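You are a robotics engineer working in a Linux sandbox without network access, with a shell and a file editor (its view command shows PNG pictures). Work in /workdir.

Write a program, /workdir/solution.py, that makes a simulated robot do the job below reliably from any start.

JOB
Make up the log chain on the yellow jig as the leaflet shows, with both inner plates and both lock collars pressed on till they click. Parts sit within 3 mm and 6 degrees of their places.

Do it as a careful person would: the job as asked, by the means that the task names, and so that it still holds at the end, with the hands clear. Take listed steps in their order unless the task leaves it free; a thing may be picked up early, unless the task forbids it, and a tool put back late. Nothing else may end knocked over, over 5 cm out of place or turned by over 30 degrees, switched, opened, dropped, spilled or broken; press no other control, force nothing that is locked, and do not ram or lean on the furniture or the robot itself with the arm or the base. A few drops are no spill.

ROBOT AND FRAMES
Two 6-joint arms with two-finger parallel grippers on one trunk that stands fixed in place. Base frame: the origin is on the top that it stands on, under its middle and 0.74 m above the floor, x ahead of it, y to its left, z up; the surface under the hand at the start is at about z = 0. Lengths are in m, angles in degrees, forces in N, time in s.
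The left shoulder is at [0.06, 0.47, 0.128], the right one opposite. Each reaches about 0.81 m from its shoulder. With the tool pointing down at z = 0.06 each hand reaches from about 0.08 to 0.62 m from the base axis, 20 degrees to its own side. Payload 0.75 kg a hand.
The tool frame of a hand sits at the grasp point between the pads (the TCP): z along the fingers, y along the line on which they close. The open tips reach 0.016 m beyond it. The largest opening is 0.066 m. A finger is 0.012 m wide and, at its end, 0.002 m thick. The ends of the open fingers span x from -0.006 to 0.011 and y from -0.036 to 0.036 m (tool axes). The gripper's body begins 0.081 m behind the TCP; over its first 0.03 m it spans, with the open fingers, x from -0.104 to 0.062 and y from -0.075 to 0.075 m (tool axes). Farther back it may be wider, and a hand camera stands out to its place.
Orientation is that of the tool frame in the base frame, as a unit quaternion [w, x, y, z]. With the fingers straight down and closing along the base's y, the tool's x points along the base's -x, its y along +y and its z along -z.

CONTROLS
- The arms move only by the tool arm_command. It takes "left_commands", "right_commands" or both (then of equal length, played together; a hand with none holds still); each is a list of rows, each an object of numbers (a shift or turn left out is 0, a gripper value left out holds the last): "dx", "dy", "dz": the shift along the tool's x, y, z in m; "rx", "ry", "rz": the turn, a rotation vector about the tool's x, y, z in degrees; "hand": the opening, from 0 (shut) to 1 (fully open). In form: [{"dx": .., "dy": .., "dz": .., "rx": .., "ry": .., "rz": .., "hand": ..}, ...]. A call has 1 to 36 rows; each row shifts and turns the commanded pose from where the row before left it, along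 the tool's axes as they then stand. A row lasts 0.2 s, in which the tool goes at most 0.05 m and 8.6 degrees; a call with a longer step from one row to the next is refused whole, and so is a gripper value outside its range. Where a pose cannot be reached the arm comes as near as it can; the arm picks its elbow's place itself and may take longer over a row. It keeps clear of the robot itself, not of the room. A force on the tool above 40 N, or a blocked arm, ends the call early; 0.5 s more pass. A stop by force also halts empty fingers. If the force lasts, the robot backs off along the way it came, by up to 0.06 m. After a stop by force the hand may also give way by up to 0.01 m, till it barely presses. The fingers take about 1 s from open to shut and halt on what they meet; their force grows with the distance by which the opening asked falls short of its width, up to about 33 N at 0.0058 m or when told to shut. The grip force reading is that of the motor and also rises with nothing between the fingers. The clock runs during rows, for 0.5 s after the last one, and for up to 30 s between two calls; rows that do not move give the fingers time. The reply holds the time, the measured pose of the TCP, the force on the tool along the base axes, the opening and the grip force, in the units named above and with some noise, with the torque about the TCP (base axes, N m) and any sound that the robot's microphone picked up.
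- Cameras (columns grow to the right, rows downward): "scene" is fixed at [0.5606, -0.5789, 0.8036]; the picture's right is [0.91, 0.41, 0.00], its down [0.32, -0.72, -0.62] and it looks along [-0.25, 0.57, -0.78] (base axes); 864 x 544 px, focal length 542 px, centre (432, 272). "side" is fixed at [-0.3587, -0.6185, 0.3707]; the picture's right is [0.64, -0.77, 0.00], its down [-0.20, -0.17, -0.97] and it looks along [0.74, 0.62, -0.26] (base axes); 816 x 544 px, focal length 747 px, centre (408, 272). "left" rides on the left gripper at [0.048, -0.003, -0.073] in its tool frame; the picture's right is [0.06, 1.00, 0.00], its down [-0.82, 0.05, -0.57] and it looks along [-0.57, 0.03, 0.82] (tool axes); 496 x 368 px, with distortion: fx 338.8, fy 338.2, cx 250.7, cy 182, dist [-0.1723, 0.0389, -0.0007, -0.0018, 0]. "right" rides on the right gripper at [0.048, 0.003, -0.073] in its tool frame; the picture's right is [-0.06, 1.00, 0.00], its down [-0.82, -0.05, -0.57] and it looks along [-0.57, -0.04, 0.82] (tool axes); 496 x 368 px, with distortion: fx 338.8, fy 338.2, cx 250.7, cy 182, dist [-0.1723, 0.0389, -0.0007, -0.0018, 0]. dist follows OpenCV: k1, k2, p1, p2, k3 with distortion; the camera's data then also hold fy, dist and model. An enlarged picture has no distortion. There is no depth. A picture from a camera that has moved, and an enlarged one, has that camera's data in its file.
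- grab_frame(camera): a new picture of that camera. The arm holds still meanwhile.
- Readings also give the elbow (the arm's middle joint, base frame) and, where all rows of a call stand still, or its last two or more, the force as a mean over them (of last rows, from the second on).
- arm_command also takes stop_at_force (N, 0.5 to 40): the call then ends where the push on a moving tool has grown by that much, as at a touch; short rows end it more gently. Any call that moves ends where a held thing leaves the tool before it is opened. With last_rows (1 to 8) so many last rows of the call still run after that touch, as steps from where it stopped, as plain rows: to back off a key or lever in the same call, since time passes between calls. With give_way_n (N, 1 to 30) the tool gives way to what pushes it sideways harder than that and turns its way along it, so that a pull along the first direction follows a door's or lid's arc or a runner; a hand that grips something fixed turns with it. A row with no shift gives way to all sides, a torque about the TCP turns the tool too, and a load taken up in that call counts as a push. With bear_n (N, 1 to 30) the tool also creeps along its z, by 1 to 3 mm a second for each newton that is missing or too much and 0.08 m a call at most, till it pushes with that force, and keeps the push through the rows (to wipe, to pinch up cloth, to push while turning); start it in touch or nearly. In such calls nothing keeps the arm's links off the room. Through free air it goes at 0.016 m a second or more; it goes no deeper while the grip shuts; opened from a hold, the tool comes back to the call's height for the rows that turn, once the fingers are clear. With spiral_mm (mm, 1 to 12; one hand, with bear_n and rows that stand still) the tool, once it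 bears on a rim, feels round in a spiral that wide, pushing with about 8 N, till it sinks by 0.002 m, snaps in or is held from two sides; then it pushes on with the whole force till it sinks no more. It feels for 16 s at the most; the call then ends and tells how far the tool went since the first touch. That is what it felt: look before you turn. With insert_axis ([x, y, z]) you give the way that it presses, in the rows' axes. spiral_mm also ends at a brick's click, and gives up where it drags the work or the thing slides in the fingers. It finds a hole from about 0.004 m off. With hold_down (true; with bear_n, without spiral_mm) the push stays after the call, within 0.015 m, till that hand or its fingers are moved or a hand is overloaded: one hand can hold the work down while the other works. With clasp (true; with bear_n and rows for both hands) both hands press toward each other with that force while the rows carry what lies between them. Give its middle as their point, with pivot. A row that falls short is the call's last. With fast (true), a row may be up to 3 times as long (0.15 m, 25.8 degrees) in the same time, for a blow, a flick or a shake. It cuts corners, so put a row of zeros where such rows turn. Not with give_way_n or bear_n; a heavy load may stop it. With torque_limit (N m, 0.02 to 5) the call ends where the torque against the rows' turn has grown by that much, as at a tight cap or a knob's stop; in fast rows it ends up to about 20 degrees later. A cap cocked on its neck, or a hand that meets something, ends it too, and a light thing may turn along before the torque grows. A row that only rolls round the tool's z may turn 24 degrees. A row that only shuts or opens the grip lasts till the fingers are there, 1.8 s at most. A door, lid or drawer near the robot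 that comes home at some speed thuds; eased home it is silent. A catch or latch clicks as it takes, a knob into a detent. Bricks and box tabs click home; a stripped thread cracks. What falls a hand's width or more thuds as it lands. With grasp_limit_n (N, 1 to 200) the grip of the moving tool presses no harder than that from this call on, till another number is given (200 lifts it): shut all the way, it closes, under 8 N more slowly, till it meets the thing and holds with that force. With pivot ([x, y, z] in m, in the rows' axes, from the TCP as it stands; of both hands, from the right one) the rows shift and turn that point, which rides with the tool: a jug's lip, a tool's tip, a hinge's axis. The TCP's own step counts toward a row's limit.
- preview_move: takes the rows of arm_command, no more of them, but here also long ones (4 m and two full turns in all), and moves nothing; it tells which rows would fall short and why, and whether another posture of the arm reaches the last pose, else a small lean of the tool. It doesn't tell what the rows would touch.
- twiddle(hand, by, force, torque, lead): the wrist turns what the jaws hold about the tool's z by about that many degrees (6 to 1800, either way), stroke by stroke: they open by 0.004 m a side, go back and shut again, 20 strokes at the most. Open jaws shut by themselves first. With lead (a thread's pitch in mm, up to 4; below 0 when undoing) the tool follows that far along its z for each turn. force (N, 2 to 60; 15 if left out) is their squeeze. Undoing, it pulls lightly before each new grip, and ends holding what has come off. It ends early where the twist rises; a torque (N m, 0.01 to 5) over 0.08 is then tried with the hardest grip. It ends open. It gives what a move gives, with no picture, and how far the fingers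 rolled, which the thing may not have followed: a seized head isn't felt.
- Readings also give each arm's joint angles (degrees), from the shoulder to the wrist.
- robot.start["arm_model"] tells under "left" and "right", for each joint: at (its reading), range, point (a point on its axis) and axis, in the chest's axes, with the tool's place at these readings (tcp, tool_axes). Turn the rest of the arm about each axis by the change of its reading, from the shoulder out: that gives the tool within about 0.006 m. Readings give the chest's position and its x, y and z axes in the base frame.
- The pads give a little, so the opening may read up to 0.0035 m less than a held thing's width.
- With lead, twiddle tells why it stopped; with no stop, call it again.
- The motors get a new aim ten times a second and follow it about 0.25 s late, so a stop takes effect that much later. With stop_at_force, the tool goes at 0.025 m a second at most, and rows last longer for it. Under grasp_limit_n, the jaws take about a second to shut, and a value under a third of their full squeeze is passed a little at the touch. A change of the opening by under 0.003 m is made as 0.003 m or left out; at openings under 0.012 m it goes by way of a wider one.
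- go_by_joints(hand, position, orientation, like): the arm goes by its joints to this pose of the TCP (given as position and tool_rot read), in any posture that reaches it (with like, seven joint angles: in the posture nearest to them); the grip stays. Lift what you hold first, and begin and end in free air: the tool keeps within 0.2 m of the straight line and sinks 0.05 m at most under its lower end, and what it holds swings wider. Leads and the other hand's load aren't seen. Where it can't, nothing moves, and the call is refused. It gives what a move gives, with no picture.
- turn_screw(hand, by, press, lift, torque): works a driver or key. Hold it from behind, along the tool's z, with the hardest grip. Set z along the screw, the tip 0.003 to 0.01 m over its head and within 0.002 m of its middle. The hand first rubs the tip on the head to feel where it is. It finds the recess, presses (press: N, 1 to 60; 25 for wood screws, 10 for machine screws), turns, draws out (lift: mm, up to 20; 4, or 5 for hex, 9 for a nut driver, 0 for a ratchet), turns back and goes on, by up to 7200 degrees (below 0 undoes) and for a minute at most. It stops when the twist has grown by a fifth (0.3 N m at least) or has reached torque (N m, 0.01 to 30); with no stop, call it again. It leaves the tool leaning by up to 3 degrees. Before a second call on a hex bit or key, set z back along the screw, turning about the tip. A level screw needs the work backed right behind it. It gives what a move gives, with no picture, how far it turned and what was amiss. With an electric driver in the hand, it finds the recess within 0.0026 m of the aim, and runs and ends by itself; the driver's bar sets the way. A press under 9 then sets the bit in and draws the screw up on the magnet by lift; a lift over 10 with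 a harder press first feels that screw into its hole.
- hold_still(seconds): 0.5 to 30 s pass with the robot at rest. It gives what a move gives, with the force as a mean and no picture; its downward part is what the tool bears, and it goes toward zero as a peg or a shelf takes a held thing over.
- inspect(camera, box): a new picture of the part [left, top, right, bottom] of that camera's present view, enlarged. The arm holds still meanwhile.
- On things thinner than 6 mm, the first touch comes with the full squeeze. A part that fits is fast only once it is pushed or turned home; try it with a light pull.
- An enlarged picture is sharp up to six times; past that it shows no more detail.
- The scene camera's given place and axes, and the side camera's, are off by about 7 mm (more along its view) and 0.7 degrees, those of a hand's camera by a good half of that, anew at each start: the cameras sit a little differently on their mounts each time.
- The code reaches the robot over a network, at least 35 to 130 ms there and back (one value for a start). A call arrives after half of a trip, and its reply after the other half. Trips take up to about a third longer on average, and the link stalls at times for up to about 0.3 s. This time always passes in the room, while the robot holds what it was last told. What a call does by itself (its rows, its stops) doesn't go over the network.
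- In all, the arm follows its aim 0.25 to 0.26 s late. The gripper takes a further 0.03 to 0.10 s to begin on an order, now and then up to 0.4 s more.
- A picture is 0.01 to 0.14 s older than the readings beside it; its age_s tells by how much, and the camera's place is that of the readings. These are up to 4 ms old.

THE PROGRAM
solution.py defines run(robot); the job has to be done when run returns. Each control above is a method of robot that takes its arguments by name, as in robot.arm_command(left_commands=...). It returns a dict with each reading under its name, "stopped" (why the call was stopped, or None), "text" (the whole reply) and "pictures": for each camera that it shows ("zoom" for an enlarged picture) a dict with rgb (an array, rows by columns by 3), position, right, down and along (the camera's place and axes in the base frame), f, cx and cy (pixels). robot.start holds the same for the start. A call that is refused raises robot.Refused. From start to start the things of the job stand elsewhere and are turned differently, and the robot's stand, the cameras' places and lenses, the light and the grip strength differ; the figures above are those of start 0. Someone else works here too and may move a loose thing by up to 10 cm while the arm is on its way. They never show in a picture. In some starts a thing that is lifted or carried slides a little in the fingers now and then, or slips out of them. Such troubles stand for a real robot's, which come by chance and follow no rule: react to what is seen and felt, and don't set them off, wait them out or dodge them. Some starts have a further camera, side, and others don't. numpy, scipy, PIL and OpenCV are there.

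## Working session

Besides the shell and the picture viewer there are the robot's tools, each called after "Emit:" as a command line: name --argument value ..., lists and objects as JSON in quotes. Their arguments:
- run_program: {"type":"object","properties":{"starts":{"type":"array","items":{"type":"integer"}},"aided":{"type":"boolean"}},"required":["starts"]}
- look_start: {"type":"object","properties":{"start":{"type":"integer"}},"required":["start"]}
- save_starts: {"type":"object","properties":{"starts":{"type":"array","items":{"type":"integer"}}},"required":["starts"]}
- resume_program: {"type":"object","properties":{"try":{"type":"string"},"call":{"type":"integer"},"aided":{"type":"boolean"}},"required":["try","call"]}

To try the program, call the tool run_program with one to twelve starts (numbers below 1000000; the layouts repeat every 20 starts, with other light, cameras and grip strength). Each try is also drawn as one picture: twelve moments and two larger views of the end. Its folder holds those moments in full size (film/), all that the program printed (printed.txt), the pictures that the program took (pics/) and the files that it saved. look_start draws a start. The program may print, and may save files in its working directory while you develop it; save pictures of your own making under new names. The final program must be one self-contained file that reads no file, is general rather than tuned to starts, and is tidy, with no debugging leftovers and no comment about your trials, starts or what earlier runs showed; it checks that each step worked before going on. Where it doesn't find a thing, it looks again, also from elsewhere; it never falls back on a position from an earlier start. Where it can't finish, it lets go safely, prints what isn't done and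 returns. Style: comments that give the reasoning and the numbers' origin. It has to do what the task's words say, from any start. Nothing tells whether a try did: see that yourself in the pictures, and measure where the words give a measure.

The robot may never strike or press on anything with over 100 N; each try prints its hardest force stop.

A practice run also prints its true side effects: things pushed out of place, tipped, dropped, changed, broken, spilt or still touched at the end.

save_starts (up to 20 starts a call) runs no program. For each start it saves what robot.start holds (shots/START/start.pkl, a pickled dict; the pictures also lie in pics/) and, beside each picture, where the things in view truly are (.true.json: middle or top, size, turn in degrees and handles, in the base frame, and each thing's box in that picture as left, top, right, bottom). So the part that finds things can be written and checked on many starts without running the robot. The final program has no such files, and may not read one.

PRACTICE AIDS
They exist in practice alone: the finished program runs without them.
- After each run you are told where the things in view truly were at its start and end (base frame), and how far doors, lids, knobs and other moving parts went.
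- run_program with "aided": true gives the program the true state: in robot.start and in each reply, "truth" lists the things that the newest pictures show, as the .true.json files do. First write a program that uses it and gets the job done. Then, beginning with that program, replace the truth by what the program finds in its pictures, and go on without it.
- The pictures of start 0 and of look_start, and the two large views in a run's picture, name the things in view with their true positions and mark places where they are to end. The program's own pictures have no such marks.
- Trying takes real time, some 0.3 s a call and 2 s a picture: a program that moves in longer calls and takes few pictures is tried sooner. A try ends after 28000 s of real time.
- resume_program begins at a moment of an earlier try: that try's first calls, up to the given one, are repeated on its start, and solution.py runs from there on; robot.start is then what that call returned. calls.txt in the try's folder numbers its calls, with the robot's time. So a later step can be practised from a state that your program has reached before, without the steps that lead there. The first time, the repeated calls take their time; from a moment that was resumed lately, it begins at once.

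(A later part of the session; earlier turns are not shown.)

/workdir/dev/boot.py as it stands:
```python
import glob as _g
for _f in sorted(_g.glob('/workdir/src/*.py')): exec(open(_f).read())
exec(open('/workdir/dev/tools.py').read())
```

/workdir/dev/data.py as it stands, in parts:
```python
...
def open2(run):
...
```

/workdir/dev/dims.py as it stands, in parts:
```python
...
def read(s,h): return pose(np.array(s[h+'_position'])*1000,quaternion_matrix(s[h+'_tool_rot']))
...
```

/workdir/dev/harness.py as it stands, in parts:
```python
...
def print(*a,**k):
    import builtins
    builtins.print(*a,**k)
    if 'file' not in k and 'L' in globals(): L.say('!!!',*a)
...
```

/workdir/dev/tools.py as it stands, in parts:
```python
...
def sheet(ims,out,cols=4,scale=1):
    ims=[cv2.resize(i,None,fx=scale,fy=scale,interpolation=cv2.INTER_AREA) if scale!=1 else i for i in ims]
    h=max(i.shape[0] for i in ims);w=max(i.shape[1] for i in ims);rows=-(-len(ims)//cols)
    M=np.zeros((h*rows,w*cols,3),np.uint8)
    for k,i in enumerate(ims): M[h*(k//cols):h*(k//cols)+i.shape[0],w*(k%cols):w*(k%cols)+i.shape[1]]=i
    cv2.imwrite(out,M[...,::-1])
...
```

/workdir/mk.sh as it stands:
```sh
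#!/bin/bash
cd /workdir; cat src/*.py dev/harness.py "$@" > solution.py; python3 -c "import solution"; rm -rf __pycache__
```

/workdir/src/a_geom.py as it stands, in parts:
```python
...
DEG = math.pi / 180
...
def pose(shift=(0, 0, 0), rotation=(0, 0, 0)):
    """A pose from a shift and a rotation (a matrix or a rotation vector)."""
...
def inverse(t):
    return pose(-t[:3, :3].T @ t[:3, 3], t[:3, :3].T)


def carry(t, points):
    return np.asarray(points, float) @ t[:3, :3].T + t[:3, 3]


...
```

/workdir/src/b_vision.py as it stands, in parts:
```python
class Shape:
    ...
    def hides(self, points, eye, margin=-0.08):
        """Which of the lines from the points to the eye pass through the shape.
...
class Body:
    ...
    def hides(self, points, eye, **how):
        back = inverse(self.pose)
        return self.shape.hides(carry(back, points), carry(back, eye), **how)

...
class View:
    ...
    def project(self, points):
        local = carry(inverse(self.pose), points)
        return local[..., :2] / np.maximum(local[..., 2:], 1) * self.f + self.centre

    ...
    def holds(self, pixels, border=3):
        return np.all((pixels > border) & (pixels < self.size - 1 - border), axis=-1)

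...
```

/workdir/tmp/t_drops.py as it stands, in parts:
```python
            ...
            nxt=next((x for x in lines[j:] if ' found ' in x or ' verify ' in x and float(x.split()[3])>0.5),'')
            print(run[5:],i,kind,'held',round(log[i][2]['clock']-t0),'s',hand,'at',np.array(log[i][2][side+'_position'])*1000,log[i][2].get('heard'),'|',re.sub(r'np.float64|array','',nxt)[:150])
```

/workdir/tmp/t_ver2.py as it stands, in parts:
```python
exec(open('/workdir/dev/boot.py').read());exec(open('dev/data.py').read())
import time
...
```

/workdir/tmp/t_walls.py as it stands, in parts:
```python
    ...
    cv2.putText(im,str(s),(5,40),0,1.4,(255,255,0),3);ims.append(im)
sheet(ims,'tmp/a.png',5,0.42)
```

Emit:
resume_program --try "022_start43" --call 673 --aided true

```text
start 43: the program ran to its end; ended at 1919 s after 526 calls; force stops 0; side effects: none; picture: runs/023_start43/film.png
truly, at the start (base frame, m): pin link middle [0.047, 0.238, 0.029], turned -172.0 degrees; bush link middle [0.12, -0.032, 0.017], turned 76.0 degrees; chain roller middle [0.437, 0.312, 0.013], turned 41.0 degrees; chain roller middle [0.204, 0.278, 0.013], turned 24.0 degrees; brass shim middle [0.45, 0.389, 0.001], turned -158.0 degrees; bush link middle [0.354, 0.301, 0.017], turned -110.0 degrees; chain roller middle [0.382, 0.169, 0.013], turned -161.0 degrees; chain roller middle [0.226, 0.032, 0.013], turned -130.0 degrees; brass shim middle [0.067, 0.167, 0.001], turned 137.0 degrees; spur plate middle [0.427, -0.183, 0.013], turned -89.0 degrees; inner plate middle [0.199, -0.095, 0.009], turned -89.0 degrees; lock collar middle [0.405, -0.008, 0.006], turned 98.0 degrees; inner plate middle [0.28, -0.2, 0.013], turned -91.0 degrees; lock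 collar middle [0.345, -0.093, 0.006], turned 173.0 degrees; sanding arbor middle [0.255, -0.33, 0.061], turned -90.0 degrees; leaflet middle [0.596, 0.082, 0.133], turned -91.0 degrees
truly, at the end (base frame, m): pin link middle [0.304, 0.076, 0.041], turned 90.0 degrees; bush link middle [0.305, 0.01, 0.033], turned -89.0 degrees; chain roller middle [0.305, 0.174, 0.033], turned 25.0 degrees; chain roller middle [0.304, 0.043, 0.033], turned 24.0 degrees; brass shim middle [0.304, 0.042, 0.052], turned 154.0 degrees; bush link middle [0.304, 0.141, 0.033], turned -91.0 degrees; chain roller middle [0.304, 0.108, 0.033], turned 180.0 degrees; chain roller middle [0.305, -0.024, 0.033], turned -141.0 degrees; spur plate middle [0.317, 0.075, 0.055], turned -90.0 degrees; inner plate middle [0.304, 0.141, 0.049], turned -90.0 degrees; lock collar middle [0.304, 0.109, 0.063], turned -86.0 degrees; inner plate middle [0.305, 0.01, 0.049], turned 91.0 degrees; lock collar middle [0.304, 0.043, 0.063], turned 172.0 degrees; thumb screw middle [0.255, -0.44, 0.034], turned 90.0 degrees; brass washer middle [0.385, -0.425, 0.014], turned 90.0 degrees; sanding arbor middle [0.255, -0.33, 0.061], turned -90.0 degrees
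bush link: it stops 7 mm short
bush link: it stops 4 mm short
bush link: it stops 6 mm short
bush link: it stops 4 mm short
real 1388 cpu 53
```

```bash
cd /workdir; grep -v ' settle\| gap \|sight off\|in hand\| chain \|lower short\|wiggle' runs/023_start43/trace.txt | sed 's/np.float64//g;s/array//g' | cut -c1-140 | sed -n '1,48p'; grep -A12 'advance shim' runs/023_start43/trace.txt | grep verify; grep 'verify' runs/023_start43/trace.txt | tail -6; ./mk.sh; grep -c CHAOS solution.py; grep -n "^RESUME" solution.py
```

```text
0 1046s === advance bush link 1
0 1046s placing ((0.06), ([303.,   6.,  16.]))
10 1068s !!! bush link: it stops 7 mm short
11 1069s === advance bush link 1
11 1069s placing ((2.23), ([303.,   6.,  16.]))
11 1069s spot [243. 100.  40.] 15 cpu 0.54
19 1084s === advance bush link 1
23 1087s  close [('roller', 0.65, 223.9, 28.2, 13.5, 0), ('bush l', 0.7, 214.8, 80.6, 17.5, 0)]
27 1094s  last look [-0.32  0.74  0.96]
31 1100s placing ((0.08), ([303.,   6.,  16.]))
40 1120s !!! bush link: it stops 4 mm short
41 1122s === advance bush link 1
41 1122s placing ((0.06), ([303.,   6.,  16.]))
50 1141s !!! bush link: it stops 6 mm short
51 1142s === advance bush link 1
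51 1142s placing ((1.64), ([303.,   6.,  16.]))
51 1142s spot [237.  80.  39.] 15 cpu 3.42
59 1161s === advance bush link 1
63 1163s  close [('roller', 0.63, 224.0, 28.2, 13.5, 0), ('bush l', 0.74, 204.2, 81.9, 17.5, 0)]
67 1171s  last look [0.07 0.38 0.55]
71 1178s placing ((0.08), ([303.,   6.,  16.]))
81 1202s !!! bush link: it stops 4 mm short
82 1204s === advance bush link 1
82 1204s === advance pin link 1
82 1204s spot [237. -24.  39.] 0 cpu 2.49
88 1220s === advance pin link 1
90 1225s  close [('roller', 0.64, 379.3, 165.4, 13.5, 0), ('bush l', 0.65, 300.8, 137.5, 35.8, 2), ('pin li', 0.7, 296.2, 72.0, 43.9, 4)]
94 1234s  last look [-0.03  0.14  0.53]
98 1241s spot [333. 238.  39.] 1 cpu 2.30
106 1259s === advance pin link 1
109 1263s  close [('pin li', 0.74, 296.5, 72.6, 43.3, 7)]
113 1270s  last look [-0.03  0.04  0.33]
117 1276s placing ((0.04), ([303.,  72.,  12.]))
127 1290s  verify 0.80 [ 0.06 -0.11  0.  ] [-0.    0.   -0.14]
127 1290s === advance bush link 2
131 1294s  close [('inner ', 0.79, 197.9, -98.6, 9.4, 14), ('bush l', 0.72, 200.1, -20.0, 17.5, 0), ('roller', -0.41, 164.8, 10.5, 13.5, 0)]
135 1302s  last look [-0.04  0.19 -0.2 ]
139 1309s placing ((0.06), ([303.,   6.,  16.]))
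153 1333s  verify 0.70 [ 0.3  -0.14  0.  ] [ 0.   -0.   -0.02]
153 1333s === advance bush link 1
157 1337s  close [('roller', 0.66, 379.2, 165.0, 13.5, 0), ('bush l', 0.68, 298.6, 239.9, 17.5, 0)]
161 1344s  last look [0.44 0.31 0.15]
165 1351s placing ((0.08), ([302., 138.,  16.]))
177 1372s  verify 0.73 [ 0.32  0.38 -0.  ] [ 0.    0.   -0.21]
177 1372s === advance roller 4
179 1375s  close [('roller', 0.81, 200.5, 274.3, 13.5, 0)]
183 1382s  last look [ 0.85 -0.07 -0.68]
187 1388s placing ((0.01), ([302.,  39.,  20.]))
362 1665s  verify 0.75 [0.26 0.09 0.  ] [ 0.    0.   -0.29]
398 1714s  verify 0.63 [-0.81 -0.47 -0.  ] [ 0.   -0.   -0.21]
423 1752s  verify 0.74 [ 0.23 -0.07 -0.  ] [ 0.   -0.    0.02]
451 1796s  verify 0.67 [ 0.59  0.72 -0.  ] [-0.   -0.    0.52]
479 1833s  verify 0.71 [ 0.57  0.27 -0.  ] [-0.  0. -0.]
515 1898s  verify 0.83 [-0.98 -0.02 -0.  ] [-0.    0.    0.05]
0
2388:RESUME=None
```

Emit:
run_program --starts '[100,101,102,103,104,105,106,107,108,109,110,111]' --aided false

```text
start 100: the program ran to its end; ended at 1142 s after 834 calls; force stops 0; side effects: none; picture: runs/024_start100/film.png
truly, at the start (base frame, m): pin link middle [0.292, 0.239, 0.029], turned 111.0 degrees; bush link middle [0.221, 0.018, 0.017], turned -17.0 degrees; chain roller middle [0.255, 0.151, 0.013], turned -65.0 degrees; chain roller middle [0.249, -0.104, 0.013], turned 117.0 degrees; brass shim middle [0.425, 0.15, 0.001], turned 105.0 degrees; bush link middle [0.456, 0.321, 0.017], turned -108.0 degrees; chain roller middle [0.461, -0.157, 0.013], turned 146.0 degrees; chain roller middle [0.171, -0.07, 0.013], turned 158.0 degrees; brass shim middle [0.276, -0.181, 0.001], turned -152.0 degrees; spur plate middle [0.428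, -0.261, 0.014], turned -91.0 degrees; inner plate middle [0.195, -0.229, 0.002], turned -62.0 degrees; lock collar middle [0.439, -0.061, 0.006], turned -81.0 degrees; inner plate middle [0.355, -0.26, 0.014], turned -90.0 degrees; lock collar middle [0.461, -0.352, 0.006], turned 8.0 degrees; sanding arbor middle [0.305, -0.43, 0.061], turned -90.0 degrees; pilot drill middle [0.305, -0.49, 0.059], turned 90.0 degrees
truly, at the end (base frame, m): pin link middle [0.354, -0.024, 0.041], turned -90.0 degrees; bush link middle [0.355, -0.09, 0.033], turned 91.0 degrees; chain roller middle [0.355, 0.075, 0.033], turned -68.0 degrees; chain roller middle [0.355, -0.124, 0.033], turned 105.0 degrees; brass shim middle [0.354, 0.009, 0.052], turned -31.0 degrees; bush link middle [0.355, 0.042, 0.033], turned 89.0 degrees; chain roller middle [0.355, -0.058, 0.033], turned 147.0 degrees; chain roller middle [0.354, 0.008, 0.033], turned 128.0 degrees; brass shim middle [0.354, -0.057, 0.052], turned -146.0 degrees; spur plate middle [0.366, -0.024, 0.055], turned -90.0 degrees; inner plate middle [0.355, 0.042, 0.049], turned 89.0 degrees; lock collar middle [0.354, 0.009, 0.063], turned -65.0 degrees; inner plate middle [0.355, -0.09, 0.049], turned -89.0 degrees; lock collar middle [0.354, -0.057, 0.063], turned 54.0 degrees; pilot drill middle [0.305, -0.49, 0.059], turned 90.0 degrees; sanding arbor middle [0.305, -0.43, 0.061], turned -90.0 degrees
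pin link: it isn't where it was
inner plate: it hasn't gone home
inner plate: it doesn't click
inner plate: it doesn't click
inner plate: it doesn't click
inner plate: it has to be put on anew
inner plate: it isn't where it was
The chain is made up; both inner plates and both collars have clicked.
real 2381 cpu 115

start 101: the program ran to its end; ended at 1004 s after 699 calls; force stops 0; side effects: none; picture: runs/024_start101/film.png
truly, at the start (base frame, m): pin link middle [0.17, 0.367, 0.029], turned -85.0 degrees; bush link middle [0.116, 0.106, 0.017], turned -83.0 degrees; chain roller middle [0.528, 0.332, 0.013], turned -26.0 degrees; chain roller middle [0.321, 0.28, 0.013], turned -140.0 degrees; brass shim middle [0.469, 0.213, 0.001], turned 115.0 degrees; bush link middle [0.412, 0.292, 0.017], turned 164.0 degrees; chain roller middle [0.173, 0.045, 0.013], turned -57.0 degrees; chain roller middle [0.184, 0.198, 0.013], turned 22.0 degrees; brass shim middle [0.246, -0.01, 0.001], turned -63.0 degrees; spur plate middle [0.459, -0.156, 0.014], turned -95.0 degrees; inner plate middle [0.227, -0.151, 0.002], turned -91.0 degrees; lock collar middle [0.455, 0.008, 0.006], turned 120.0 degrees; inner plate middle [0.353, -0.155, 0.014], turned -88.0 degrees; lock collar middle [0.436, -0.072, 0.006], turned 16.0 degrees; sanding arbor middle [0.305, -0.33, 0.061], turned -90.0 degrees; leaflet middle [0.643, 0.067, 0.133], turned -90.0 degrees
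truly, at the end (base frame, m): pin link middle [0.355, 0.075, 0.041], turned 90.0 degrees; bush link middle [0.355, 0.01, 0.033], turned 90.0 degrees; chain roller middle [0.354, 0.043, 0.033], turned -113.0 degrees; chain roller middle [0.355, 0.109, 0.033], turned -157.0 degrees; brass shim middle [0.355, 0.108, 0.052], turned 130.0 degrees; bush link middle [0.355, 0.141, 0.033], turned -90.0 degrees; chain roller middle [0.355, -0.024, 0.033], turned 127.0 degrees; chain roller middle [0.355, 0.174, 0.033], turned 51.0 degrees; brass shim middle [0.355, 0.043, 0.052], turned -50.0 degrees; spur plate middle [0.367, 0.076, 0.055], turned -90.0 degrees; inner plate middle [0.355, 0.01, 0.049], turned -90.0 degrees; lock collar middle [0.355, 0.108, 0.063], turned 133.0 degrees; inner plate middle [0.355, 0.141, 0.049], turned -90.0 degrees; lock collar middle [0.355, 0.042, 0.063], turned 141.0 degrees; pilot drill middle [0.305, -0.39, 0.059], turned 90.0 degrees; thumb screw middle [0.305, -0.44, 0.034], turned 90.0 degrees
inner plate: stopped in row 8 (right hand): the held thing left the tool; the commanded pose is now the measured one
The chain is made up; both inner plates and both collars have clicked.
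real 2055 cpu 111

start 102: the program ran to its end; ended at 1018 s after 692 calls; force stops 0; side effects: none; picture: runs/024_start102/film.png
truly, at the start (base frame, m): pin link middle [0.322, 0.211, 0.029], turned -139.0 degrees; bush link middle [0.44, 0.246, 0.017], turned -68.0 degrees; chain roller middle [0.425, 0.039, 0.013], turned -135.0 degrees; chain roller middle [0.25, 0.093, 0.013], turned 94.0 degrees; brass shim middle [0.184, -0.054, 0.001], turned 144.0 degrees; bush link middle [0.194, 0.267, 0.017], turned 63.0 degrees; chain roller middle [0.429, -0.167, 0.013], turned -98.0 degrees; chain roller middle [0.183, 0.073, 0.013], turned 6.0 degrees; brass shim middle [0.131, -0.014, 0.001], turned 23.0 degrees; spur plate middle [0.474, -0.257, 0.014], turned -76.0 degrees; inner plate middle [0.179, -0.258, 0.002], turned -71.0 degrees; lock collar middle [0.479, -0.058, 0.006], turned -63.0 degrees; inner plate middle [0.264, -0.265, 0.014], turned -88.0 degrees; lock collar middle [0.491, -0.142, 0.006], turned 61.0 degrees; sanding arbor middle [0.305, -0.43, 0.061], turned -90.0 degrees; pilot drill middle [0.305, -0.49, 0.059], turned 90.0 degrees
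truly, at the end (base frame, m): pin link middle [0.355, -0.026, 0.041], turned 91.0 degrees; bush link middle [0.355, -0.091, 0.033], turned -91.0 degrees; chain roller middle [0.354, 0.008, 0.033], turned -135.0 degrees; chain roller middle [0.355, 0.074, 0.033], turned 110.0 degrees; brass shim middle [0.355, -0.059, 0.052], turned 127.0 degrees; bush link middle [0.355, 0.041, 0.033], turned -91.0 degrees; chain roller middle [0.354, -0.124, 0.033], turned -94.0 degrees; chain roller middle [0.356, -0.058, 0.033], turned -23.0 degrees; brass shim middle [0.354, 0.007, 0.052], turned -104.0 degrees; spur plate middle [0.367, -0.026, 0.055], turned -89.0 degrees; inner plate middle [0.355, 0.041, 0.049], turned 89.0 degrees; lock collar middle [0.354, 0.007, 0.063], turned -63.0 degrees; inner plate middle [0.355, -0.091, 0.049], turned -91.0 degrees; lock collar middle [0.356, -0.059, 0.063], turned 46.0 degrees; pilot drill middle [0.305, -0.49, 0.059], turned 90.0 degrees; sanding arbor middle [0.305, -0.43, 0.061], turned -90.0 degrees
roller: it isn't between the fingers
The chain is made up; both inner plates and both collars have clicked.
real 2084 cpu 113

start 103: the program ran to its end; ended at 1065 s after 739 calls; force stops 0; side effects: none; picture: runs/024_start103/film.png
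truly, at the start (base frame, m): pin link middle [0.047, 0.238, 0.029], turned -172.0 degrees; bush link middle [0.12, -0.032, 0.017], turned 76.0 degrees; chain roller middle [0.437, 0.312, 0.013], turned 41.0 degrees; chain roller middle [0.204, 0.278, 0.013], turned 24.0 degrees; brass shim middle [0.45, 0.389, 0.001], turned -158.0 degrees; bush link middle [0.354, 0.301, 0.017], turned -110.0 degrees; chain roller middle [0.382, 0.169, 0.013], turned -161.0 degrees; chain roller middle [0.226, 0.032, 0.013], turned -130.0 degrees; brass shim middle [0.067, 0.167, 0.001], turned 137.0 degrees; spur plate middle [0.427, -0.183, 0.013], turned -89.0 degrees; inner plate middle [0.199, -0.095, 0.009], turned -89.0 degrees; lock collar middle [0.405, -0.008, 0.006], turned 98.0 degrees; inner plate middle [0.28, -0.2, 0.013], turned -91.0 degrees; lock collar middle [0.345, -0.093, 0.006], turned 173.0 degrees; leaflet middle [0.596, 0.082, 0.133], turned -91.0 degrees; sanding arbor middle [0.255, -0.33, 0.061], turned -90.0 degrees
truly, at the end (base frame, m): pin link middle [0.304, 0.075, 0.041], turned 90.0 degrees; bush link middle [0.305, 0.009, 0.033], turned -89.0 degrees; chain roller middle [0.304, 0.108, 0.033], turned 14.0 degrees; chain roller middle [0.305, 0.173, 0.033], turned 2.0 degrees; brass shim middle [0.304, 0.108, 0.052], turned 160.0 degrees; bush link middle [0.305, 0.141, 0.033], turned -91.0 degrees; chain roller middle [0.305, 0.042, 0.033], turned -173.0 degrees; chain roller middle [0.305, -0.024, 0.033], turned -144.0 degrees; brass shim middle [0.304, 0.042, 0.052], turned 125.0 degrees; spur plate middle [0.316, 0.075, 0.055], turned -90.0 degrees; inner plate middle [0.305, 0.141, 0.049], turned -90.0 degrees; lock collar middle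 [0.304, 0.108, 0.063], turned -82.0 degrees; inner plate middle [0.305, 0.009, 0.049], turned -89.0 degrees; lock collar middle [0.305, 0.042, 0.063], turned 174.0 degrees; pilot drill middle [0.255, -0.39, 0.059], turned 90.0 degrees; thumb screw middle [0.255, -0.44, 0.034], turned 90.0 degrees
pin link: it hasn't gone home
roller: it isn't between the fingers
inner plate: stopped in row 6 (right hand): the held thing left the tool; the commanded pose is now the measured one
inner plate: it isn't where it was
shim: it isn't in its place
The chain is made up; both inner plates and both collars have clicked.
real 2131 cpu 126

start 104: the program ran to its end; ended at 855 s after 595 calls; force stops 0; side effects: none; picture: runs/024_start104/film.png
truly, at the start (base frame, m): pin link middle [0.199, 0.285, 0.029], turned 97.0 degrees; bush link middle [0.185, 0.049, 0.017], turned 45.0 degrees; chain roller middle [0.065, 0.207, 0.013], turned -54.0 degrees; chain roller middle [0.103, -0.135, 0.013], turned -178.0 degrees; brass shim middle [0.397, 0.021, 0.008], turned -71.0 degrees; bush link middle [0.281, 0.235, 0.017], turned 65.0 degrees; chain roller middle [0.404, 0.257, 0.013], turned 58.0 degrees; chain roller middle [0.052, -0.11, 0.013], turned -67.0 degrees; brass shim middle [0.348, 0.194, 0.001], turned 69.0 degrees; spur plate middle [0.412, -0.214, 0.014], turned -105.0 degrees; inner plate middle [0.239, -0.213, 0.014], turned -101.0 degrees; lock collar middle [0.399, 0.187, 0.006], turned 100.0 degrees; inner plate middle [0.3, -0.204, 0.014], turned -95.0 degrees; lock collar middle [0.481, -0.264, 0.006], turned 17.0 degrees; sanding arbor middle [0.255, -0.38, 0.061], turned -90.0 degrees; leaflet middle [0.574, 0.014,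 0.133], turned -92.0 degrees
truly, at the end (base frame, m): pin link middle [0.305, 0.024, 0.041], turned 90.0 degrees; bush link middle [0.305, -0.041, 0.033], turned 90.0 degrees; chain roller middle [0.304, 0.123, 0.033], turned -97.0 degrees; chain roller middle [0.305, -0.075, 0.033], turned 169.0 degrees; brass shim middle [0.305, -0.008, 0.052], turned 18.0 degrees; bush link middle [0.304, 0.091, 0.033], turned 89.0 degrees; chain roller middle [0.304, 0.057, 0.033], turned 29.0 degrees; chain roller middle [0.305, -0.008, 0.033], turned -94.0 degrees; brass shim middle [0.304, 0.058, 0.052], turned 53.0 degrees; spur plate middle [0.317, 0.025, 0.055], turned -90.0 degrees; inner plate middle [0.305, -0.041, 0.049], turned -90.0 degrees; lock collar middle [0.304, 0.057, 0.063], turned 84.0 degrees; inner plate middle [0.304, 0.091, 0.049], turned -90.0 degrees; lock collar middle [0.305, -0.009, 0.063], turned 78.0 degrees; pilot drill middle [0.255, -0.44, 0.059], turned 90.0 degrees; thumb screw middle [0.255, -0.49, 0.034], turned 90.0 degrees
roller: it isn't between the fingers
The chain is made up; both inner plates and both collars have clicked.
real 1790 cpu 111

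start 105: the program ran to its end; ended at 1090 s after 748 calls; force stops 0; side effects: none; picture: runs/024_start105/film.png
truly, at the start (base frame, m): pin link middle [0.253, 0.281, 0.029], turned -174.0 degrees; bush link middle [0.481, 0.243, 0.017], turned 103.0 degrees; chain roller middle [0.295, 0.391, 0.013], turned -120.0 degrees; chain roller middle [0.35, 0.269, 0.013], turned -109.0 degrees; brass shim middle [0.498, 0.02, 0.001], turned 87.0 degrees; bush link middle [0.397, 0.391, 0.017], turned 29.0 degrees; chain roller middle [0.132, 0.028, 0.013], turned -104.0 degrees; chain roller middle [0.24, 0.049, 0.013], turned -146.0 degrees; brass shim middle [0.309, 0.059, 0.007], turned 144.0 degrees; spur plate middle [0.479, -0.17, 0.014], turned -99.0 degrees; inner plate middle [0.3, -0.202, 0.013], turned -89.0 degrees; lock collar middle [0.435, 0.013, 0.006], turned 74.0 degrees; inner plate middle [0.255, -0.055, 0.002], turned -97.0 degrees; lock collar middle [0.386, -0.24, 0.006], turned -25.0 degrees; leaflet middle [0.648, 0.051, 0.133], turned -90.0 degrees; sanding arbor middle [0.305, -0.33, 0.061], turned -90.0 degrees
truly, at the end (base frame, m): pin link middle [0.354, 0.076, 0.041], turned -90.0 degrees; bush link middle [0.354, 0.009, 0.033], turned 91.0 degrees; chain roller middle [0.355, 0.108, 0.033], turned -158.0 degrees; chain roller middle [0.354, 0.174, 0.033], turned -121.0 degrees; brass shim middle [0.354, 0.108, 0.052], turned 88.0 degrees; bush link middle [0.355, 0.141, 0.033], turned 90.0 degrees; chain roller middle [0.354, -0.024, 0.033], turned 2.0 degrees; chain roller middle [0.354, 0.043, 0.033], turned -131.0 degrees; brass shim middle [0.354, 0.042, 0.052], turned 148.0 degrees; spur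 plate middle [0.366, 0.076, 0.055], turned -90.0 degrees; inner plate middle [0.354, 0.009, 0.049], turned 91.0 degrees; lock collar middle [0.354, 0.043, 0.063], turned 72.0 degrees; inner plate middle [0.355, 0.141, 0.049], turned 90.0 degrees; lock collar middle [0.354, 0.109, 0.063], turned 20.0 degrees; thumb screw middle [0.305, -0.44, 0.034], turned 90.0 degrees; pilot drill middle [0.305, -0.39, 0.059], turned 90.0 degrees
pin link: it isn't where it was
pin link: stopped in row 8 (left hand): the held thing left the tool; the commanded pose is now the measured one
roller: it isn't where it was
shim: stopped in row 6 (left hand): the held thing left the tool; the commanded pose is now the measured one
The chain is made up; both inner plates and both collars have clicked.
real 2188 cpu 161

start 106: the program ran to its end; ended at 1008 s after 851 calls; force stops 0; side effects: none; picture: runs/024_start106/film.png
truly, at the start (base frame, m): pin link middle [0.104, 0.093, 0.029], turned -28.0 degrees; bush link middle [0.34, 0.241, 0.017], turned -54.0 degrees; chain roller middle [0.14, -0.079, 0.013], turned -173.0 degrees; chain roller middle [0.204, 0.104, 0.013], turned 71.0 degrees; brass shim middle [0.256, -0.056, 0.001], turned 138.0 degrees; bush link middle [0.112, 0.264, 0.017], turned 175.0 degrees; chain roller middle [0.201, -0.045, 0.013], turned 158.0 degrees; chain roller middle [0.101, -0.135, 0.013], turned -173.0 degrees; brass shim middle [0.138, 0.201, 0.001], turned -44.0 degrees; spur plate middle [0.388, -0.202, 0.014], turned -89.0 degrees; inner plate middle [0.217, -0.256, 0.012], turned -118.0 degrees; lock collar middle [0.379, 0.159, 0.006], turned -137.0 degrees; inner plate middle [0.323, -0.209, 0.014],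 turned -92.0 degrees; lock collar middle [0.466, -0.281, 0.006], turned -86.0 degrees; sanding arbor middle [0.255, -0.38, 0.061], turned -90.0 degrees; wide washer middle [0.385, -0.4, 0.014], turned 90.0 degrees
truly, at the end (base frame, m): pin link middle [0.304, 0.026, 0.041], turned 90.0 degrees; bush link middle [0.305, 0.091, 0.033], turned -91.0 degrees; chain roller middle [0.304, -0.008, 0.033], turned 148.0 degrees; chain roller middle [0.304, 0.058, 0.033], turned 73.0 degrees; brass shim middle [0.304, -0.007, 0.052], turned 21.0 degrees; bush link middle [0.305, -0.04, 0.033], turned -89.0 degrees; chain roller middle [0.305, -0.074, 0.033], turned 147.0 degrees; chain roller middle [0.305, 0.124, 0.033], turned -94.0 degrees; brass shim middle [0.304, 0.058, 0.052], turned -28.0 degrees; spur plate middle [0.317, 0.026, 0.055], turned -90.0 degrees; inner plate middle [0.305, 0.091, 0.049], turned 89.0 degrees; lock collar middle [0.304, 0.059, 0.063], turned -151.0 degrees; inner plate middle [0.305, -0.04, 0.049], turned -89.0 degrees; lock collar middle [0.304, -0.007, 0.063], turned -10.0 degrees; pilot drill middle [0.255, -0.44, 0.059], turned 90.0 degrees; thumb screw middle [0.255, -0.49, 0.034], turned 90.0 degrees
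The chain is made up; both inner plates and both collars have clicked.
real 2213 cpu 108

start 107: the program ran to its end; ended at 860 s after 581 calls; force stops 0; side effects: none; picture: runs/024_start107/film.png
truly, at the start (base frame, m): pin link middle [0.187, 0.218, 0.029], turned -5.0 degrees; bush link middle [0.208, 0.32, 0.017], turned 3.0 degrees; chain roller middle [0.301, 0.36, 0.013], turned 135.0 degrees; chain roller middle [0.163, 0.035, 0.013], turned 176.0 degrees; brass shim middle [0.13, 0.111, 0.001], turned 9.0 degrees; bush link middle [0.059, 0.317, 0.017], turned -117.0 degrees; chain roller middle [0.098, -0.111, 0.013], turned 6.0 degrees; chain roller middle [0.091, -0.166, 0.013], turned -51.0 degrees; brass shim middle [0.192, 0.119, 0.001], turned 127.0 degrees; spur plate middle [0.332, -0.21, 0.014], turned -90.0 degrees; inner plate middle [0.173, -0.214, 0.014], turned -94.0 degrees; lock collar middle [0.333, -0.039, 0.006], turned 99.0 degrees; inner plate middle [0.237, -0.211, 0.014], turned -77.0 degrees; lock collar middle [0.317, -0.29, 0.006], turned 175.0 degrees; leaflet middle [0.516, 0.118, 0.133], turned -89.0 degrees; wide washer middle [0.335, -0.4, 0.014], turned 90.0 degrees
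truly, at the end (base frame, m): pin link middle [0.255, 0.025, 0.041], turned 91.0 degrees; bush link middle [0.255, -0.041, 0.033], turned 90.0 degrees; chain roller middle [0.254, 0.124, 0.033], turned 104.0 degrees; chain roller middle [0.254, 0.058, 0.033], turned 151.0 degrees; brass shim middle [0.255, -0.008, 0.052], turned 91.0 degrees; bush link middle [0.254, 0.091, 0.033], turned -90.0 degrees; chain roller middle [0.255, -0.074, 0.033], turned 54.0 degrees; chain roller middle [0.256, -0.008, 0.033], turned -74.0 degrees; brass shim middle [0.254, 0.058, 0.052], turned 79.0 degrees; spur plate middle [0.267, 0.025, 0.055], turned -89.0 degrees; inner plate middle [0.255, -0.041, 0.049], turned -90.0 degrees; lock collar middle [0.254, 0.058, 0.063], turned 101.0 degrees; inner plate middle [0.254, 0.091, 0.049], turned 90.0 degrees; lock collar middle [0.255, -0.008, 0.063], turned -154.0 degrees; brass washer middle [0.335, -0.475, 0.014], turned 90.0 degrees; pilot drill middle [0.205, -0.44, 0.059], turned 90.0 degrees
roller: it isn't between the fingers
The chain is made up; both inner plates and both collars have clicked.
real 1843 cpu 114

start 108: the program ran to its end; ended at 978 s after 688 calls; force stops 0; side effects: none; picture: runs/024_start108/film.png
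truly, at the start (base frame, m): pin link middle [0.24, 0.134, 0.029], turned -87.0 degrees; bush link middle [0.18, 0.239, 0.017], turned -1.0 degrees; chain roller middle [0.174, 0.314, 0.013], turned 74.0 degrees; chain roller middle [0.178, 0.011, 0.013], turned -85.0 degrees; brass shim middle [0.4, 0.204, 0.001], turned -30.0 degrees; bush link middle [0.466, 0.311, 0.017], turned 122.0 degrees; chain roller middle [0.434, -0.024, 0.013], turned -76.0 degrees; chain roller middle [0.286, 0.002, 0.013], turned -91.0 degrees; brass shim middle [0.372, 0.279, 0.001], turned 115.0 degrees; spur plate middle [0.447, -0.215, 0.014], turned -93.0 degrees; inner plate middle [0.232, -0.134, 0.002], turned -114.0 degrees; lock collar middle [0.485, -0.062, 0.006], turned -10.0 degrees; inner plate middle [0.355, -0.21, 0.014], turned -90.0 degrees; lock collar middle [0.373, -0.124, 0.006], turned 175.0 degrees; sanding arbor middle [0.305, -0.38, 0.061], turned -90.0 degrees; pilot drill middle [0.305, -0.44, 0.059], turned 90.0 degrees
truly, at the end (base frame, m): pin link middle [0.355, 0.025, 0.041], turned -90.0 degrees; bush link middle [0.355, 0.091, 0.033], turned 90.0 degrees; chain roller middle [0.355, 0.124, 0.033], turned 90.0 degrees; chain roller middle [0.355, -0.008, 0.033], turned -37.0 degrees; brass shim middle [0.355, -0.008, 0.052], turned -51.0 degrees; bush link middle [0.355, -0.041, 0.033], turned -91.0 degrees; chain roller middle [0.354, -0.074, 0.033], turned 19.0 degrees; chain roller middle [0.355, 0.057, 0.033], turned -88.0 degrees; brass shim middle [0.355, 0.058, 0.052], turned 83.0 degrees; spur plate middle [0.367, 0.025, 0.055], turned -90.0 degrees; inner plate middle [0.355, -0.041, 0.049], turned -90.0 degrees; lock collar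 middle [0.355, 0.058, 0.063], turned 2.0 degrees; inner plate middle [0.355, 0.091, 0.049], turned -90.0 degrees; lock collar middle [0.355, -0.008, 0.063], turned -22.0 degrees; pilot drill middle [0.305, -0.44, 0.059], turned 90.0 degrees; thumb screw middle [0.305, -0.49, 0.034], turned 90.0 degrees
roller: it isn't between the fingers
The chain is made up; both inner plates and both collars have clicked.
real 2054 cpu 141

start 109: the program ran to its end; ended at 911 s after 580 calls; force stops 0; side effects: none; picture: runs/024_start109/film.png
truly, at the start (base frame, m): pin link middle [0.531, 0.335, 0.029], turned 83.0 degrees; bush link middle [0.174, 0.314, 0.017], turned -70.0 degrees; chain roller middle [0.182, -0.033, 0.013], turned 25.0 degrees; chain roller middle [0.256, -0.071, 0.013], turned -149.0 degrees; brass shim middle [0.168, 0.128, 0.001], turned 40.0 degrees; bush link middle [0.446, 0.299, 0.017], turned 103.0 degrees; chain roller middle [0.499, -0.082, 0.013], turned -86.0 degrees; chain roller middle [0.461, -0.007, 0.013], turned 5.0 degrees; brass shim middle [0.233, 0.053, 0.001], turned -102.0 degrees; spur plate middle [0.439, -0.202, 0.014], turned -90.0 degrees; inner plate middle [0.257, -0.211, 0.014], turned -73.0 degrees; lock collar middle [0.505, -0.018, 0.006], turned 72.0 degrees; inner plate middle [0.333, -0.213, 0.014], turned -81.0 degrees; lock collar middle [0.429, -0.066, 0.006], turned 37.0 degrees; sanding arbor middle [0.305, -0.38, 0.061], turned -90.0 degrees; leaflet middle [0.642, 0.034, 0.133], turned -88.0 degrees
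truly, at the end (base frame, m): pin link middle [0.354, 0.024, 0.041], turned 90.0 degrees; bush link middle [0.355, -0.041, 0.033], turned 91.0 degrees; chain roller middle [0.355, -0.075, 0.033], turned 27.0 degrees; chain roller middle [0.354, -0.009, 0.033], turned -164.0 degrees; brass shim middle [0.354, 0.057, 0.052], turned 55.0 degrees; bush link middle [0.354, 0.091, 0.033], turned 89.0 degrees; chain roller middle [0.354, 0.057, 0.033], turned -69.0 degrees; chain roller middle [0.355, 0.123, 0.033], turned 15.0 degrees; brass shim middle [0.355, -0.009, 0.052], turned -86.0 degrees; spur plate middle [0.367, 0.024, 0.055], turned -90.0 degrees; inner plate middle [0.355, -0.041, 0.049], turned -90.0 degrees; lock collar middle [0.354, 0.057, 0.063], turned 86.0 degrees; inner plate middle [0.354, 0.091, 0.049], turned -91.0 degrees; lock collar middle [0.354, -0.009, 0.063], turned -113.0 degrees; pilot drill middle [0.305, -0.44, 0.059], turned 90.0 degrees; thumb screw middle [0.305, -0.49, 0.034], turned 90.0 degrees
The chain is made up; both inner plates and both collars have clicked.
real 1874 cpu 107

start 110: the program ran to its end; ended at 1301 s after 847 calls; force stops 0; side effects: none; picture: runs/024_start110/film.png
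truly, at the start (base frame, m): pin link middle [0.241, 0.283, 0.029], turned 4.0 degrees; bush link middle [0.14, 0.116, 0.017], turned 11.0 degrees; chain roller middle [0.216, 0.2, 0.013], turned 56.0 degrees; chain roller middle [0.389, 0.162, 0.013], turned -109.0 degrees; brass shim middle [0.544, 0.224, 0.001], turned 59.0 degrees; bush link middle [0.309, 0.189, 0.017], turned 43.0 degrees; chain roller middle [0.179, 0.032, 0.013], turned -167.0 degrees; chain roller middle [0.402, -0.124, 0.013], turned 171.0 degrees; brass shim middle [0.384, -0.074, 0.012], turned 40.0 degrees; spur plate middle [0.43, -0.261, 0.014], turned -102.0 degrees; inner plate middle [0.166, -0.27, 0.002], turned -71.0 degrees; lock collar middle [0.391, -0.076, 0.006], turned 116.0 degrees; inner plate middle [0.193, -0.147, 0.002], turned -119.0 degrees; lock collar middle [0.376, -0.176, 0.006], turned -49.0 degrees; leaflet middle [0.589, -0.025, 0.133], turned -90.0 degrees; sanding arbor middle [0.255, -0.43, 0.061], turned -90.0 degrees
truly, at the end (base frame, m): pin link middle [0.306, -0.025, 0.041], turned 90.0 degrees; bush link middle [0.306, -0.091, 0.033], turned -90.0 degrees; chain roller middle [0.304, 0.074, 0.033], turned 58.0 degrees; chain roller middle [0.305, 0.008, 0.033], turned -121.0 degrees; brass shim middle [0.544, 0.224, 0.001], turned 59.0 degrees; bush link middle [0.305, 0.041, 0.033], turned 91.0 degrees; chain roller middle [0.306, -0.124, 0.033], turned -117.0 degrees; chain roller middle [0.305, -0.059, 0.033], turned -178.0 degrees; brass shim middle [0.384, -0.074, 0.012], turned 40.0 degrees; spur plate middle [0.43, -0.261, 0.014], turned -102.0 degrees; inner plate middle [0.166, -0.27, 0.002], turned -71.0 degrees; lock collar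 middle [0.391, -0.076, 0.006], turned 116.0 degrees; inner plate middle [0.242, -0.092, 0.016], turned -82.0 degrees; lock collar middle [0.376, -0.176, 0.006], turned -49.0 degrees; wide washer middle [0.385, -0.45, 0.014], turned 90.0 degrees; brass washer middle [0.385, -0.525, 0.014], turned 90.0 degrees
pin link: it isn't between the fingers
bush link: stopped in row 6 (right hand): the held thing left the tool; the commanded pose is now the measured one
inner plate: it isn't in its place
inner plate: no inner plate is to be seen
inner plate: no inner plate is to be seen
inner plate: no inner plate is to be seen
inner plate: no inner plate is to be seen
Giving up: no inner plate is to be seen. Not done: inner plate, shim, spur plate, lock collar.
right hand: there is no free way
right hand: there is no free way
right hand: there is no free way
real 2572 cpu 502

start 111: the program ran to its end; ended at 1473 s after 1178 calls; force stops 0; side effects: none; picture: runs/024_start111/film.png
truly, at the start (base frame, m): pin link middle [0.227, 0.222, 0.029], turned 80.0 degrees; bush link middle [0.377, 0.358, 0.017], turned 64.0 degrees; chain roller middle [0.251, 0.134, 0.013], turned 80.0 degrees; chain roller middle [0.142, 0.256, 0.013], turned 31.0 degrees; brass shim middle [0.475, 0.132, 0.01], turned -14.0 degrees; bush link middle [0.457, 0.22, 0.017], turned 19.0 degrees; chain roller middle [0.42, 0.02, 0.013], turned -55.0 degrees; chain roller middle [0.246, 0.015, 0.013], turned -169.0 degrees; brass shim middle [0.352, 0.233, 0.001], turned 137.0 degrees; spur plate middle [0.447, -0.188, 0.013], turned -90.0 degrees; inner plate middle [0.216, -0.199, 0.002], turned -73.0 degrees; lock collar middle [0.506, -0.115, 0.006], turned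 150.0 degrees; inner plate middle [0.369, -0.202, 0.014], turned -90.0 degrees; lock collar middle [0.394, -0.324, 0.006], turned -22.0 degrees; sanding arbor middle [0.305, -0.38, 0.061], turned -90.0 degrees; pilot drill middle [0.305, -0.44, 0.059], turned 90.0 degrees
truly, at the end (base frame, m): pin link middle [0.354, 0.025, 0.041], turned 90.0 degrees; bush link middle [0.354, 0.091, 0.033], turned 90.0 degrees; chain roller middle [0.354, 0.123, 0.033], turned 99.0 degrees; chain roller middle [0.355, -0.075, 0.033], turned -147.0 degrees; brass shim middle [0.475, 0.132, 0.01], turned -14.0 degrees; bush link middle [0.354, -0.041, 0.033], turned -89.0 degrees; chain roller middle [0.354, -0.009, 0.033], turned -66.0 degrees; chain roller middle [0.354, 0.057, 0.033], turned -155.0 degrees; brass shim middle [0.352, 0.233, 0.001], turned 137.0 degrees; spur plate middle [0.447, -0.188, 0.013], turned -90.0 degrees; inner plate middle [0.354, 0.091, 0.049], turned -90.0 degrees; lock collar middle [0.506, -0.115, 0.006], turned 150.0 degrees; inner plate middle [0.354, -0.041, 0.049], turned -89.0 degrees; lock collar middle [0.394, -0.324, 0.006], turned -22.0 degrees; pilot drill middle [0.305, -0.44, 0.059], turned 90.0 degrees; thumb screw middle [0.305, -0.49, 0.034], turned 90.0 degrees
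roller: it isn't between the fingers
shim: no shim is to be seen
shim: no shim is to be seen
shim: no shim is to be seen
shim: no shim is to be seen
Giving up: no shim is to be seen. Not done: shim, spur plate, lock collar.
real 2992 cpu 489
```

```bash
cd /workdir; cat > tmp/tr.sh <<'E'
#!/bin/bash
awk -v a=$2 -v b=$3 '$1>=a && $1<=b' /workdir/runs/$1/trace.txt | sed 's/np.float64//g;s/array//g' | cut -c1-${4:-170}
E
chmod +x tmp/tr.sh; grep -n "advance inner" runs/024_start110/trace.txt | head -3; tmp/tr.sh 024_start110 300 900 | sed -n '/advance inner/,$p' | head -60
```

```text
201:358 548s === advance inner plate 2
216:378 571s === advance inner plate 2
219:495 744s === advance inner plate 2
358 548s === advance inner plate 2
358 548s grip 0.01 right [ 197. -142.    2.] lean 0 partlean 0 gap 41.60 tips -0.00 q [ 68.  23. 107.  -0.  48.   7.] cpu 0.01
361 550s  close [('inner ', 0.82, 196.2, -141.5, 2.0, 0)]
361 550s grip 0.01 right [ 196. -141.    2.] lean 0 partlean 0 gap 41.60 tips 0.00 q [ 69.  23. 107.  -0.  48.   7.] cpu 0.01
364 558s  settle 0.55
365 558s  last look [-0.44  0.03  0.17]
366 560s  lower short 0.70 miss 1.29 F [ 0.6  0.4 10.4]
367 561s  gap 0 -> 31.00 30.9
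369 563s  in hand 0.83 [ 5.08 -0.04 15.8 ] [ -0.3    0.14 -57.29] gap 31.00
369 563s placing ((0.01), ([310., -87.,  47.]))
370 563s   ## stopped in row 9 (right hand): the held thing left the tool; the commanded pose is now the measured one []
372 568s  gap 38.60 -> 39.10 0.1
378 571s  chain 0.60 [0.   0.77 0.86] drift [-0.37 -0.35  0.52] [ 0.04 -0.1   0.02]
378 571s  verify 0.42 [-0.84  0.13 -0.  ] [-0.   -0.   -0.07]
378 571s !!! inner plate: it isn't in its place
378 571s === advance inner plate 2
392 598s  close []
495 744s !!! inner plate: no inner plate is to be seen
495 744s === advance inner plate 2
509 780s  close []
611 926s !!! inner plate: no inner plate is to be seen
611 926s === advance inner plate 2
625 961s  close []
727 1109s !!! inner plate: no inner plate is to be seen
727 1109s === advance inner plate 2
741 1143s  close []
791 1222s  close [('inner ', 0.78, 167.8, -264.0, 2.0, 0)]
847 1300s !!! inner plate: no inner plate is to be seen
847 1300s !!! Giving up: no inner plate is to be seen. Not done: inner plate, shim, spur plate, lock collar.
847 1300s !!! right hand: there is no free way
847 1300s !!! right hand: there is no free way
847 1300s !!! right hand: there is no free way
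847 1300s !!! real 2572 cpu 502
```

View /workdir/runs/024_start110/film.png

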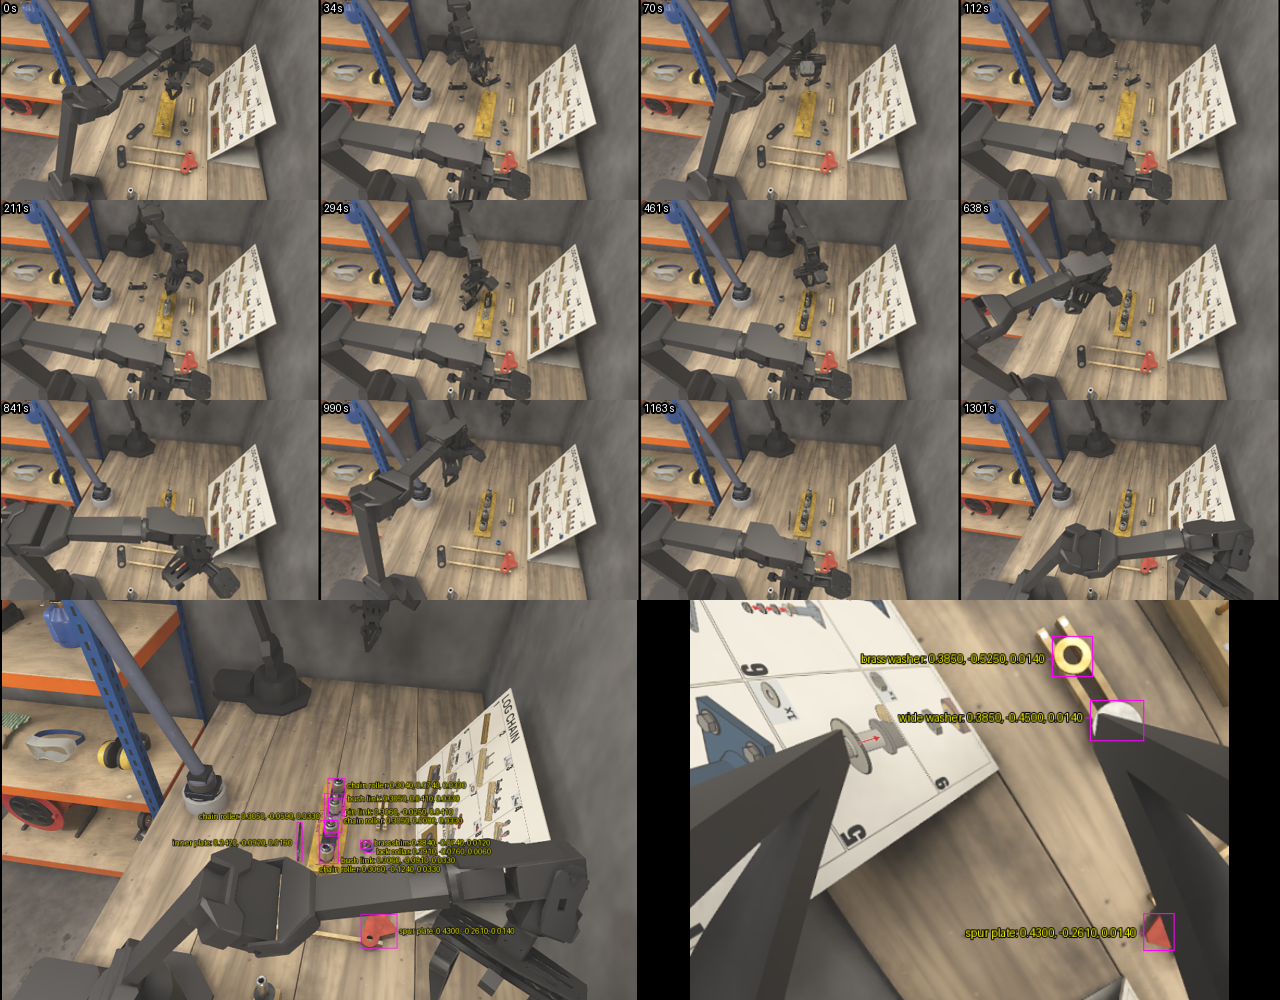

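```bash
cd /workdir; tmp/tr.sh 024_start111 500 1300 | sed -n '/advance shim/,$p' | head -30; cat > tmp/t_111.py <<'E'
exec(open('/workdir/dev/boot.py').read());exec(open('dev/data.py').read())
log,notes,V,jig=open2('runs/024_start111')
P=carry(jig.pose@inverse(pose((355,25,0),-Z*90*DEG)),[475,132,10.]);print(P)
ims=[]
for c,v in V.items():
    px=v.project(P)
    if v.holds(px,10) and carry(inverse(v.pose),P)[2]>50 and not any(b.hides(P[None],v.eye)[0] for b in v.blinds) and c<800:
        s=v.f/np.linalg.norm(v.eye-P);r=int(32*s)
        im=cv2.getRectSubPix(v.rgb,(2*r,2*r),tuple(map(float,px)));im=cv2.resize(im,(200,200),interpolation=cv2.INTER_CUBIC)
        cv2.putText(im,f'{c} {v.side[0]} {s:.1f} g{v.grain:.1f}',(3,14),0,.45,(255,255,0),1,16);ims.append(im)
sheet(ims[:32],'tmp/a.png',8)
E
OPENBLAS_NUM_THREADS=1 python3 tmp/t_111.py
```

```text
510 628s === advance shim 2
527 650s  close []
533 660s  close [('shim', (-0.55), 325.8, 21.0, 12.7, 66)]
538 668s  close [('shim', 0.73, 337.3, 232.5, 1.3, 0)]
593 737s  close []
659 822s  close []
679 843s !!! shim: no shim is to be seen
679 843s === advance shim 2
698 870s  close []
704 881s  close [('shim', 0.73, 337.4, 232.8, 1.3, 0)]
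733 913s  close [('shim', (-0.54), 315.5, 4.1, 9.2, 51)]
840 1045s !!! shim: no shim is to be seen
840 1045s === advance shim 2
858 1072s  close []
864 1082s  close [('shim', (-0.51), 325.9, 21.0, 12.7, 66)]
869 1090s  close [('shim', 0.72, 337.5, 232.5, 1.3, 0)]
924 1155s  close []
991 1238s  close []
1011 1259s !!! shim: no shim is to be seen
1011 1259s === advance shim 2
1030 1286s  close []
1036 1296s  close [('shim', (-0.51), 325.9, 21.0, 12.7, 66)]
1041 1305s  close [('shim', 0.72, 337.3, 232.7, 1.3, 0)]
1070 1337s  close [('shim', (-0.54), 316.5, 6.9, 9.4, 51)]
1177 1468s !!! shim: no shim is to be seen
1177 1468s !!! Giving up: no shim is to be seen. Not done: shim, spur plate, lock collar.
1178 1473s !!! real 2992 cpu 489
[462.23 133.31  10.  ]
```

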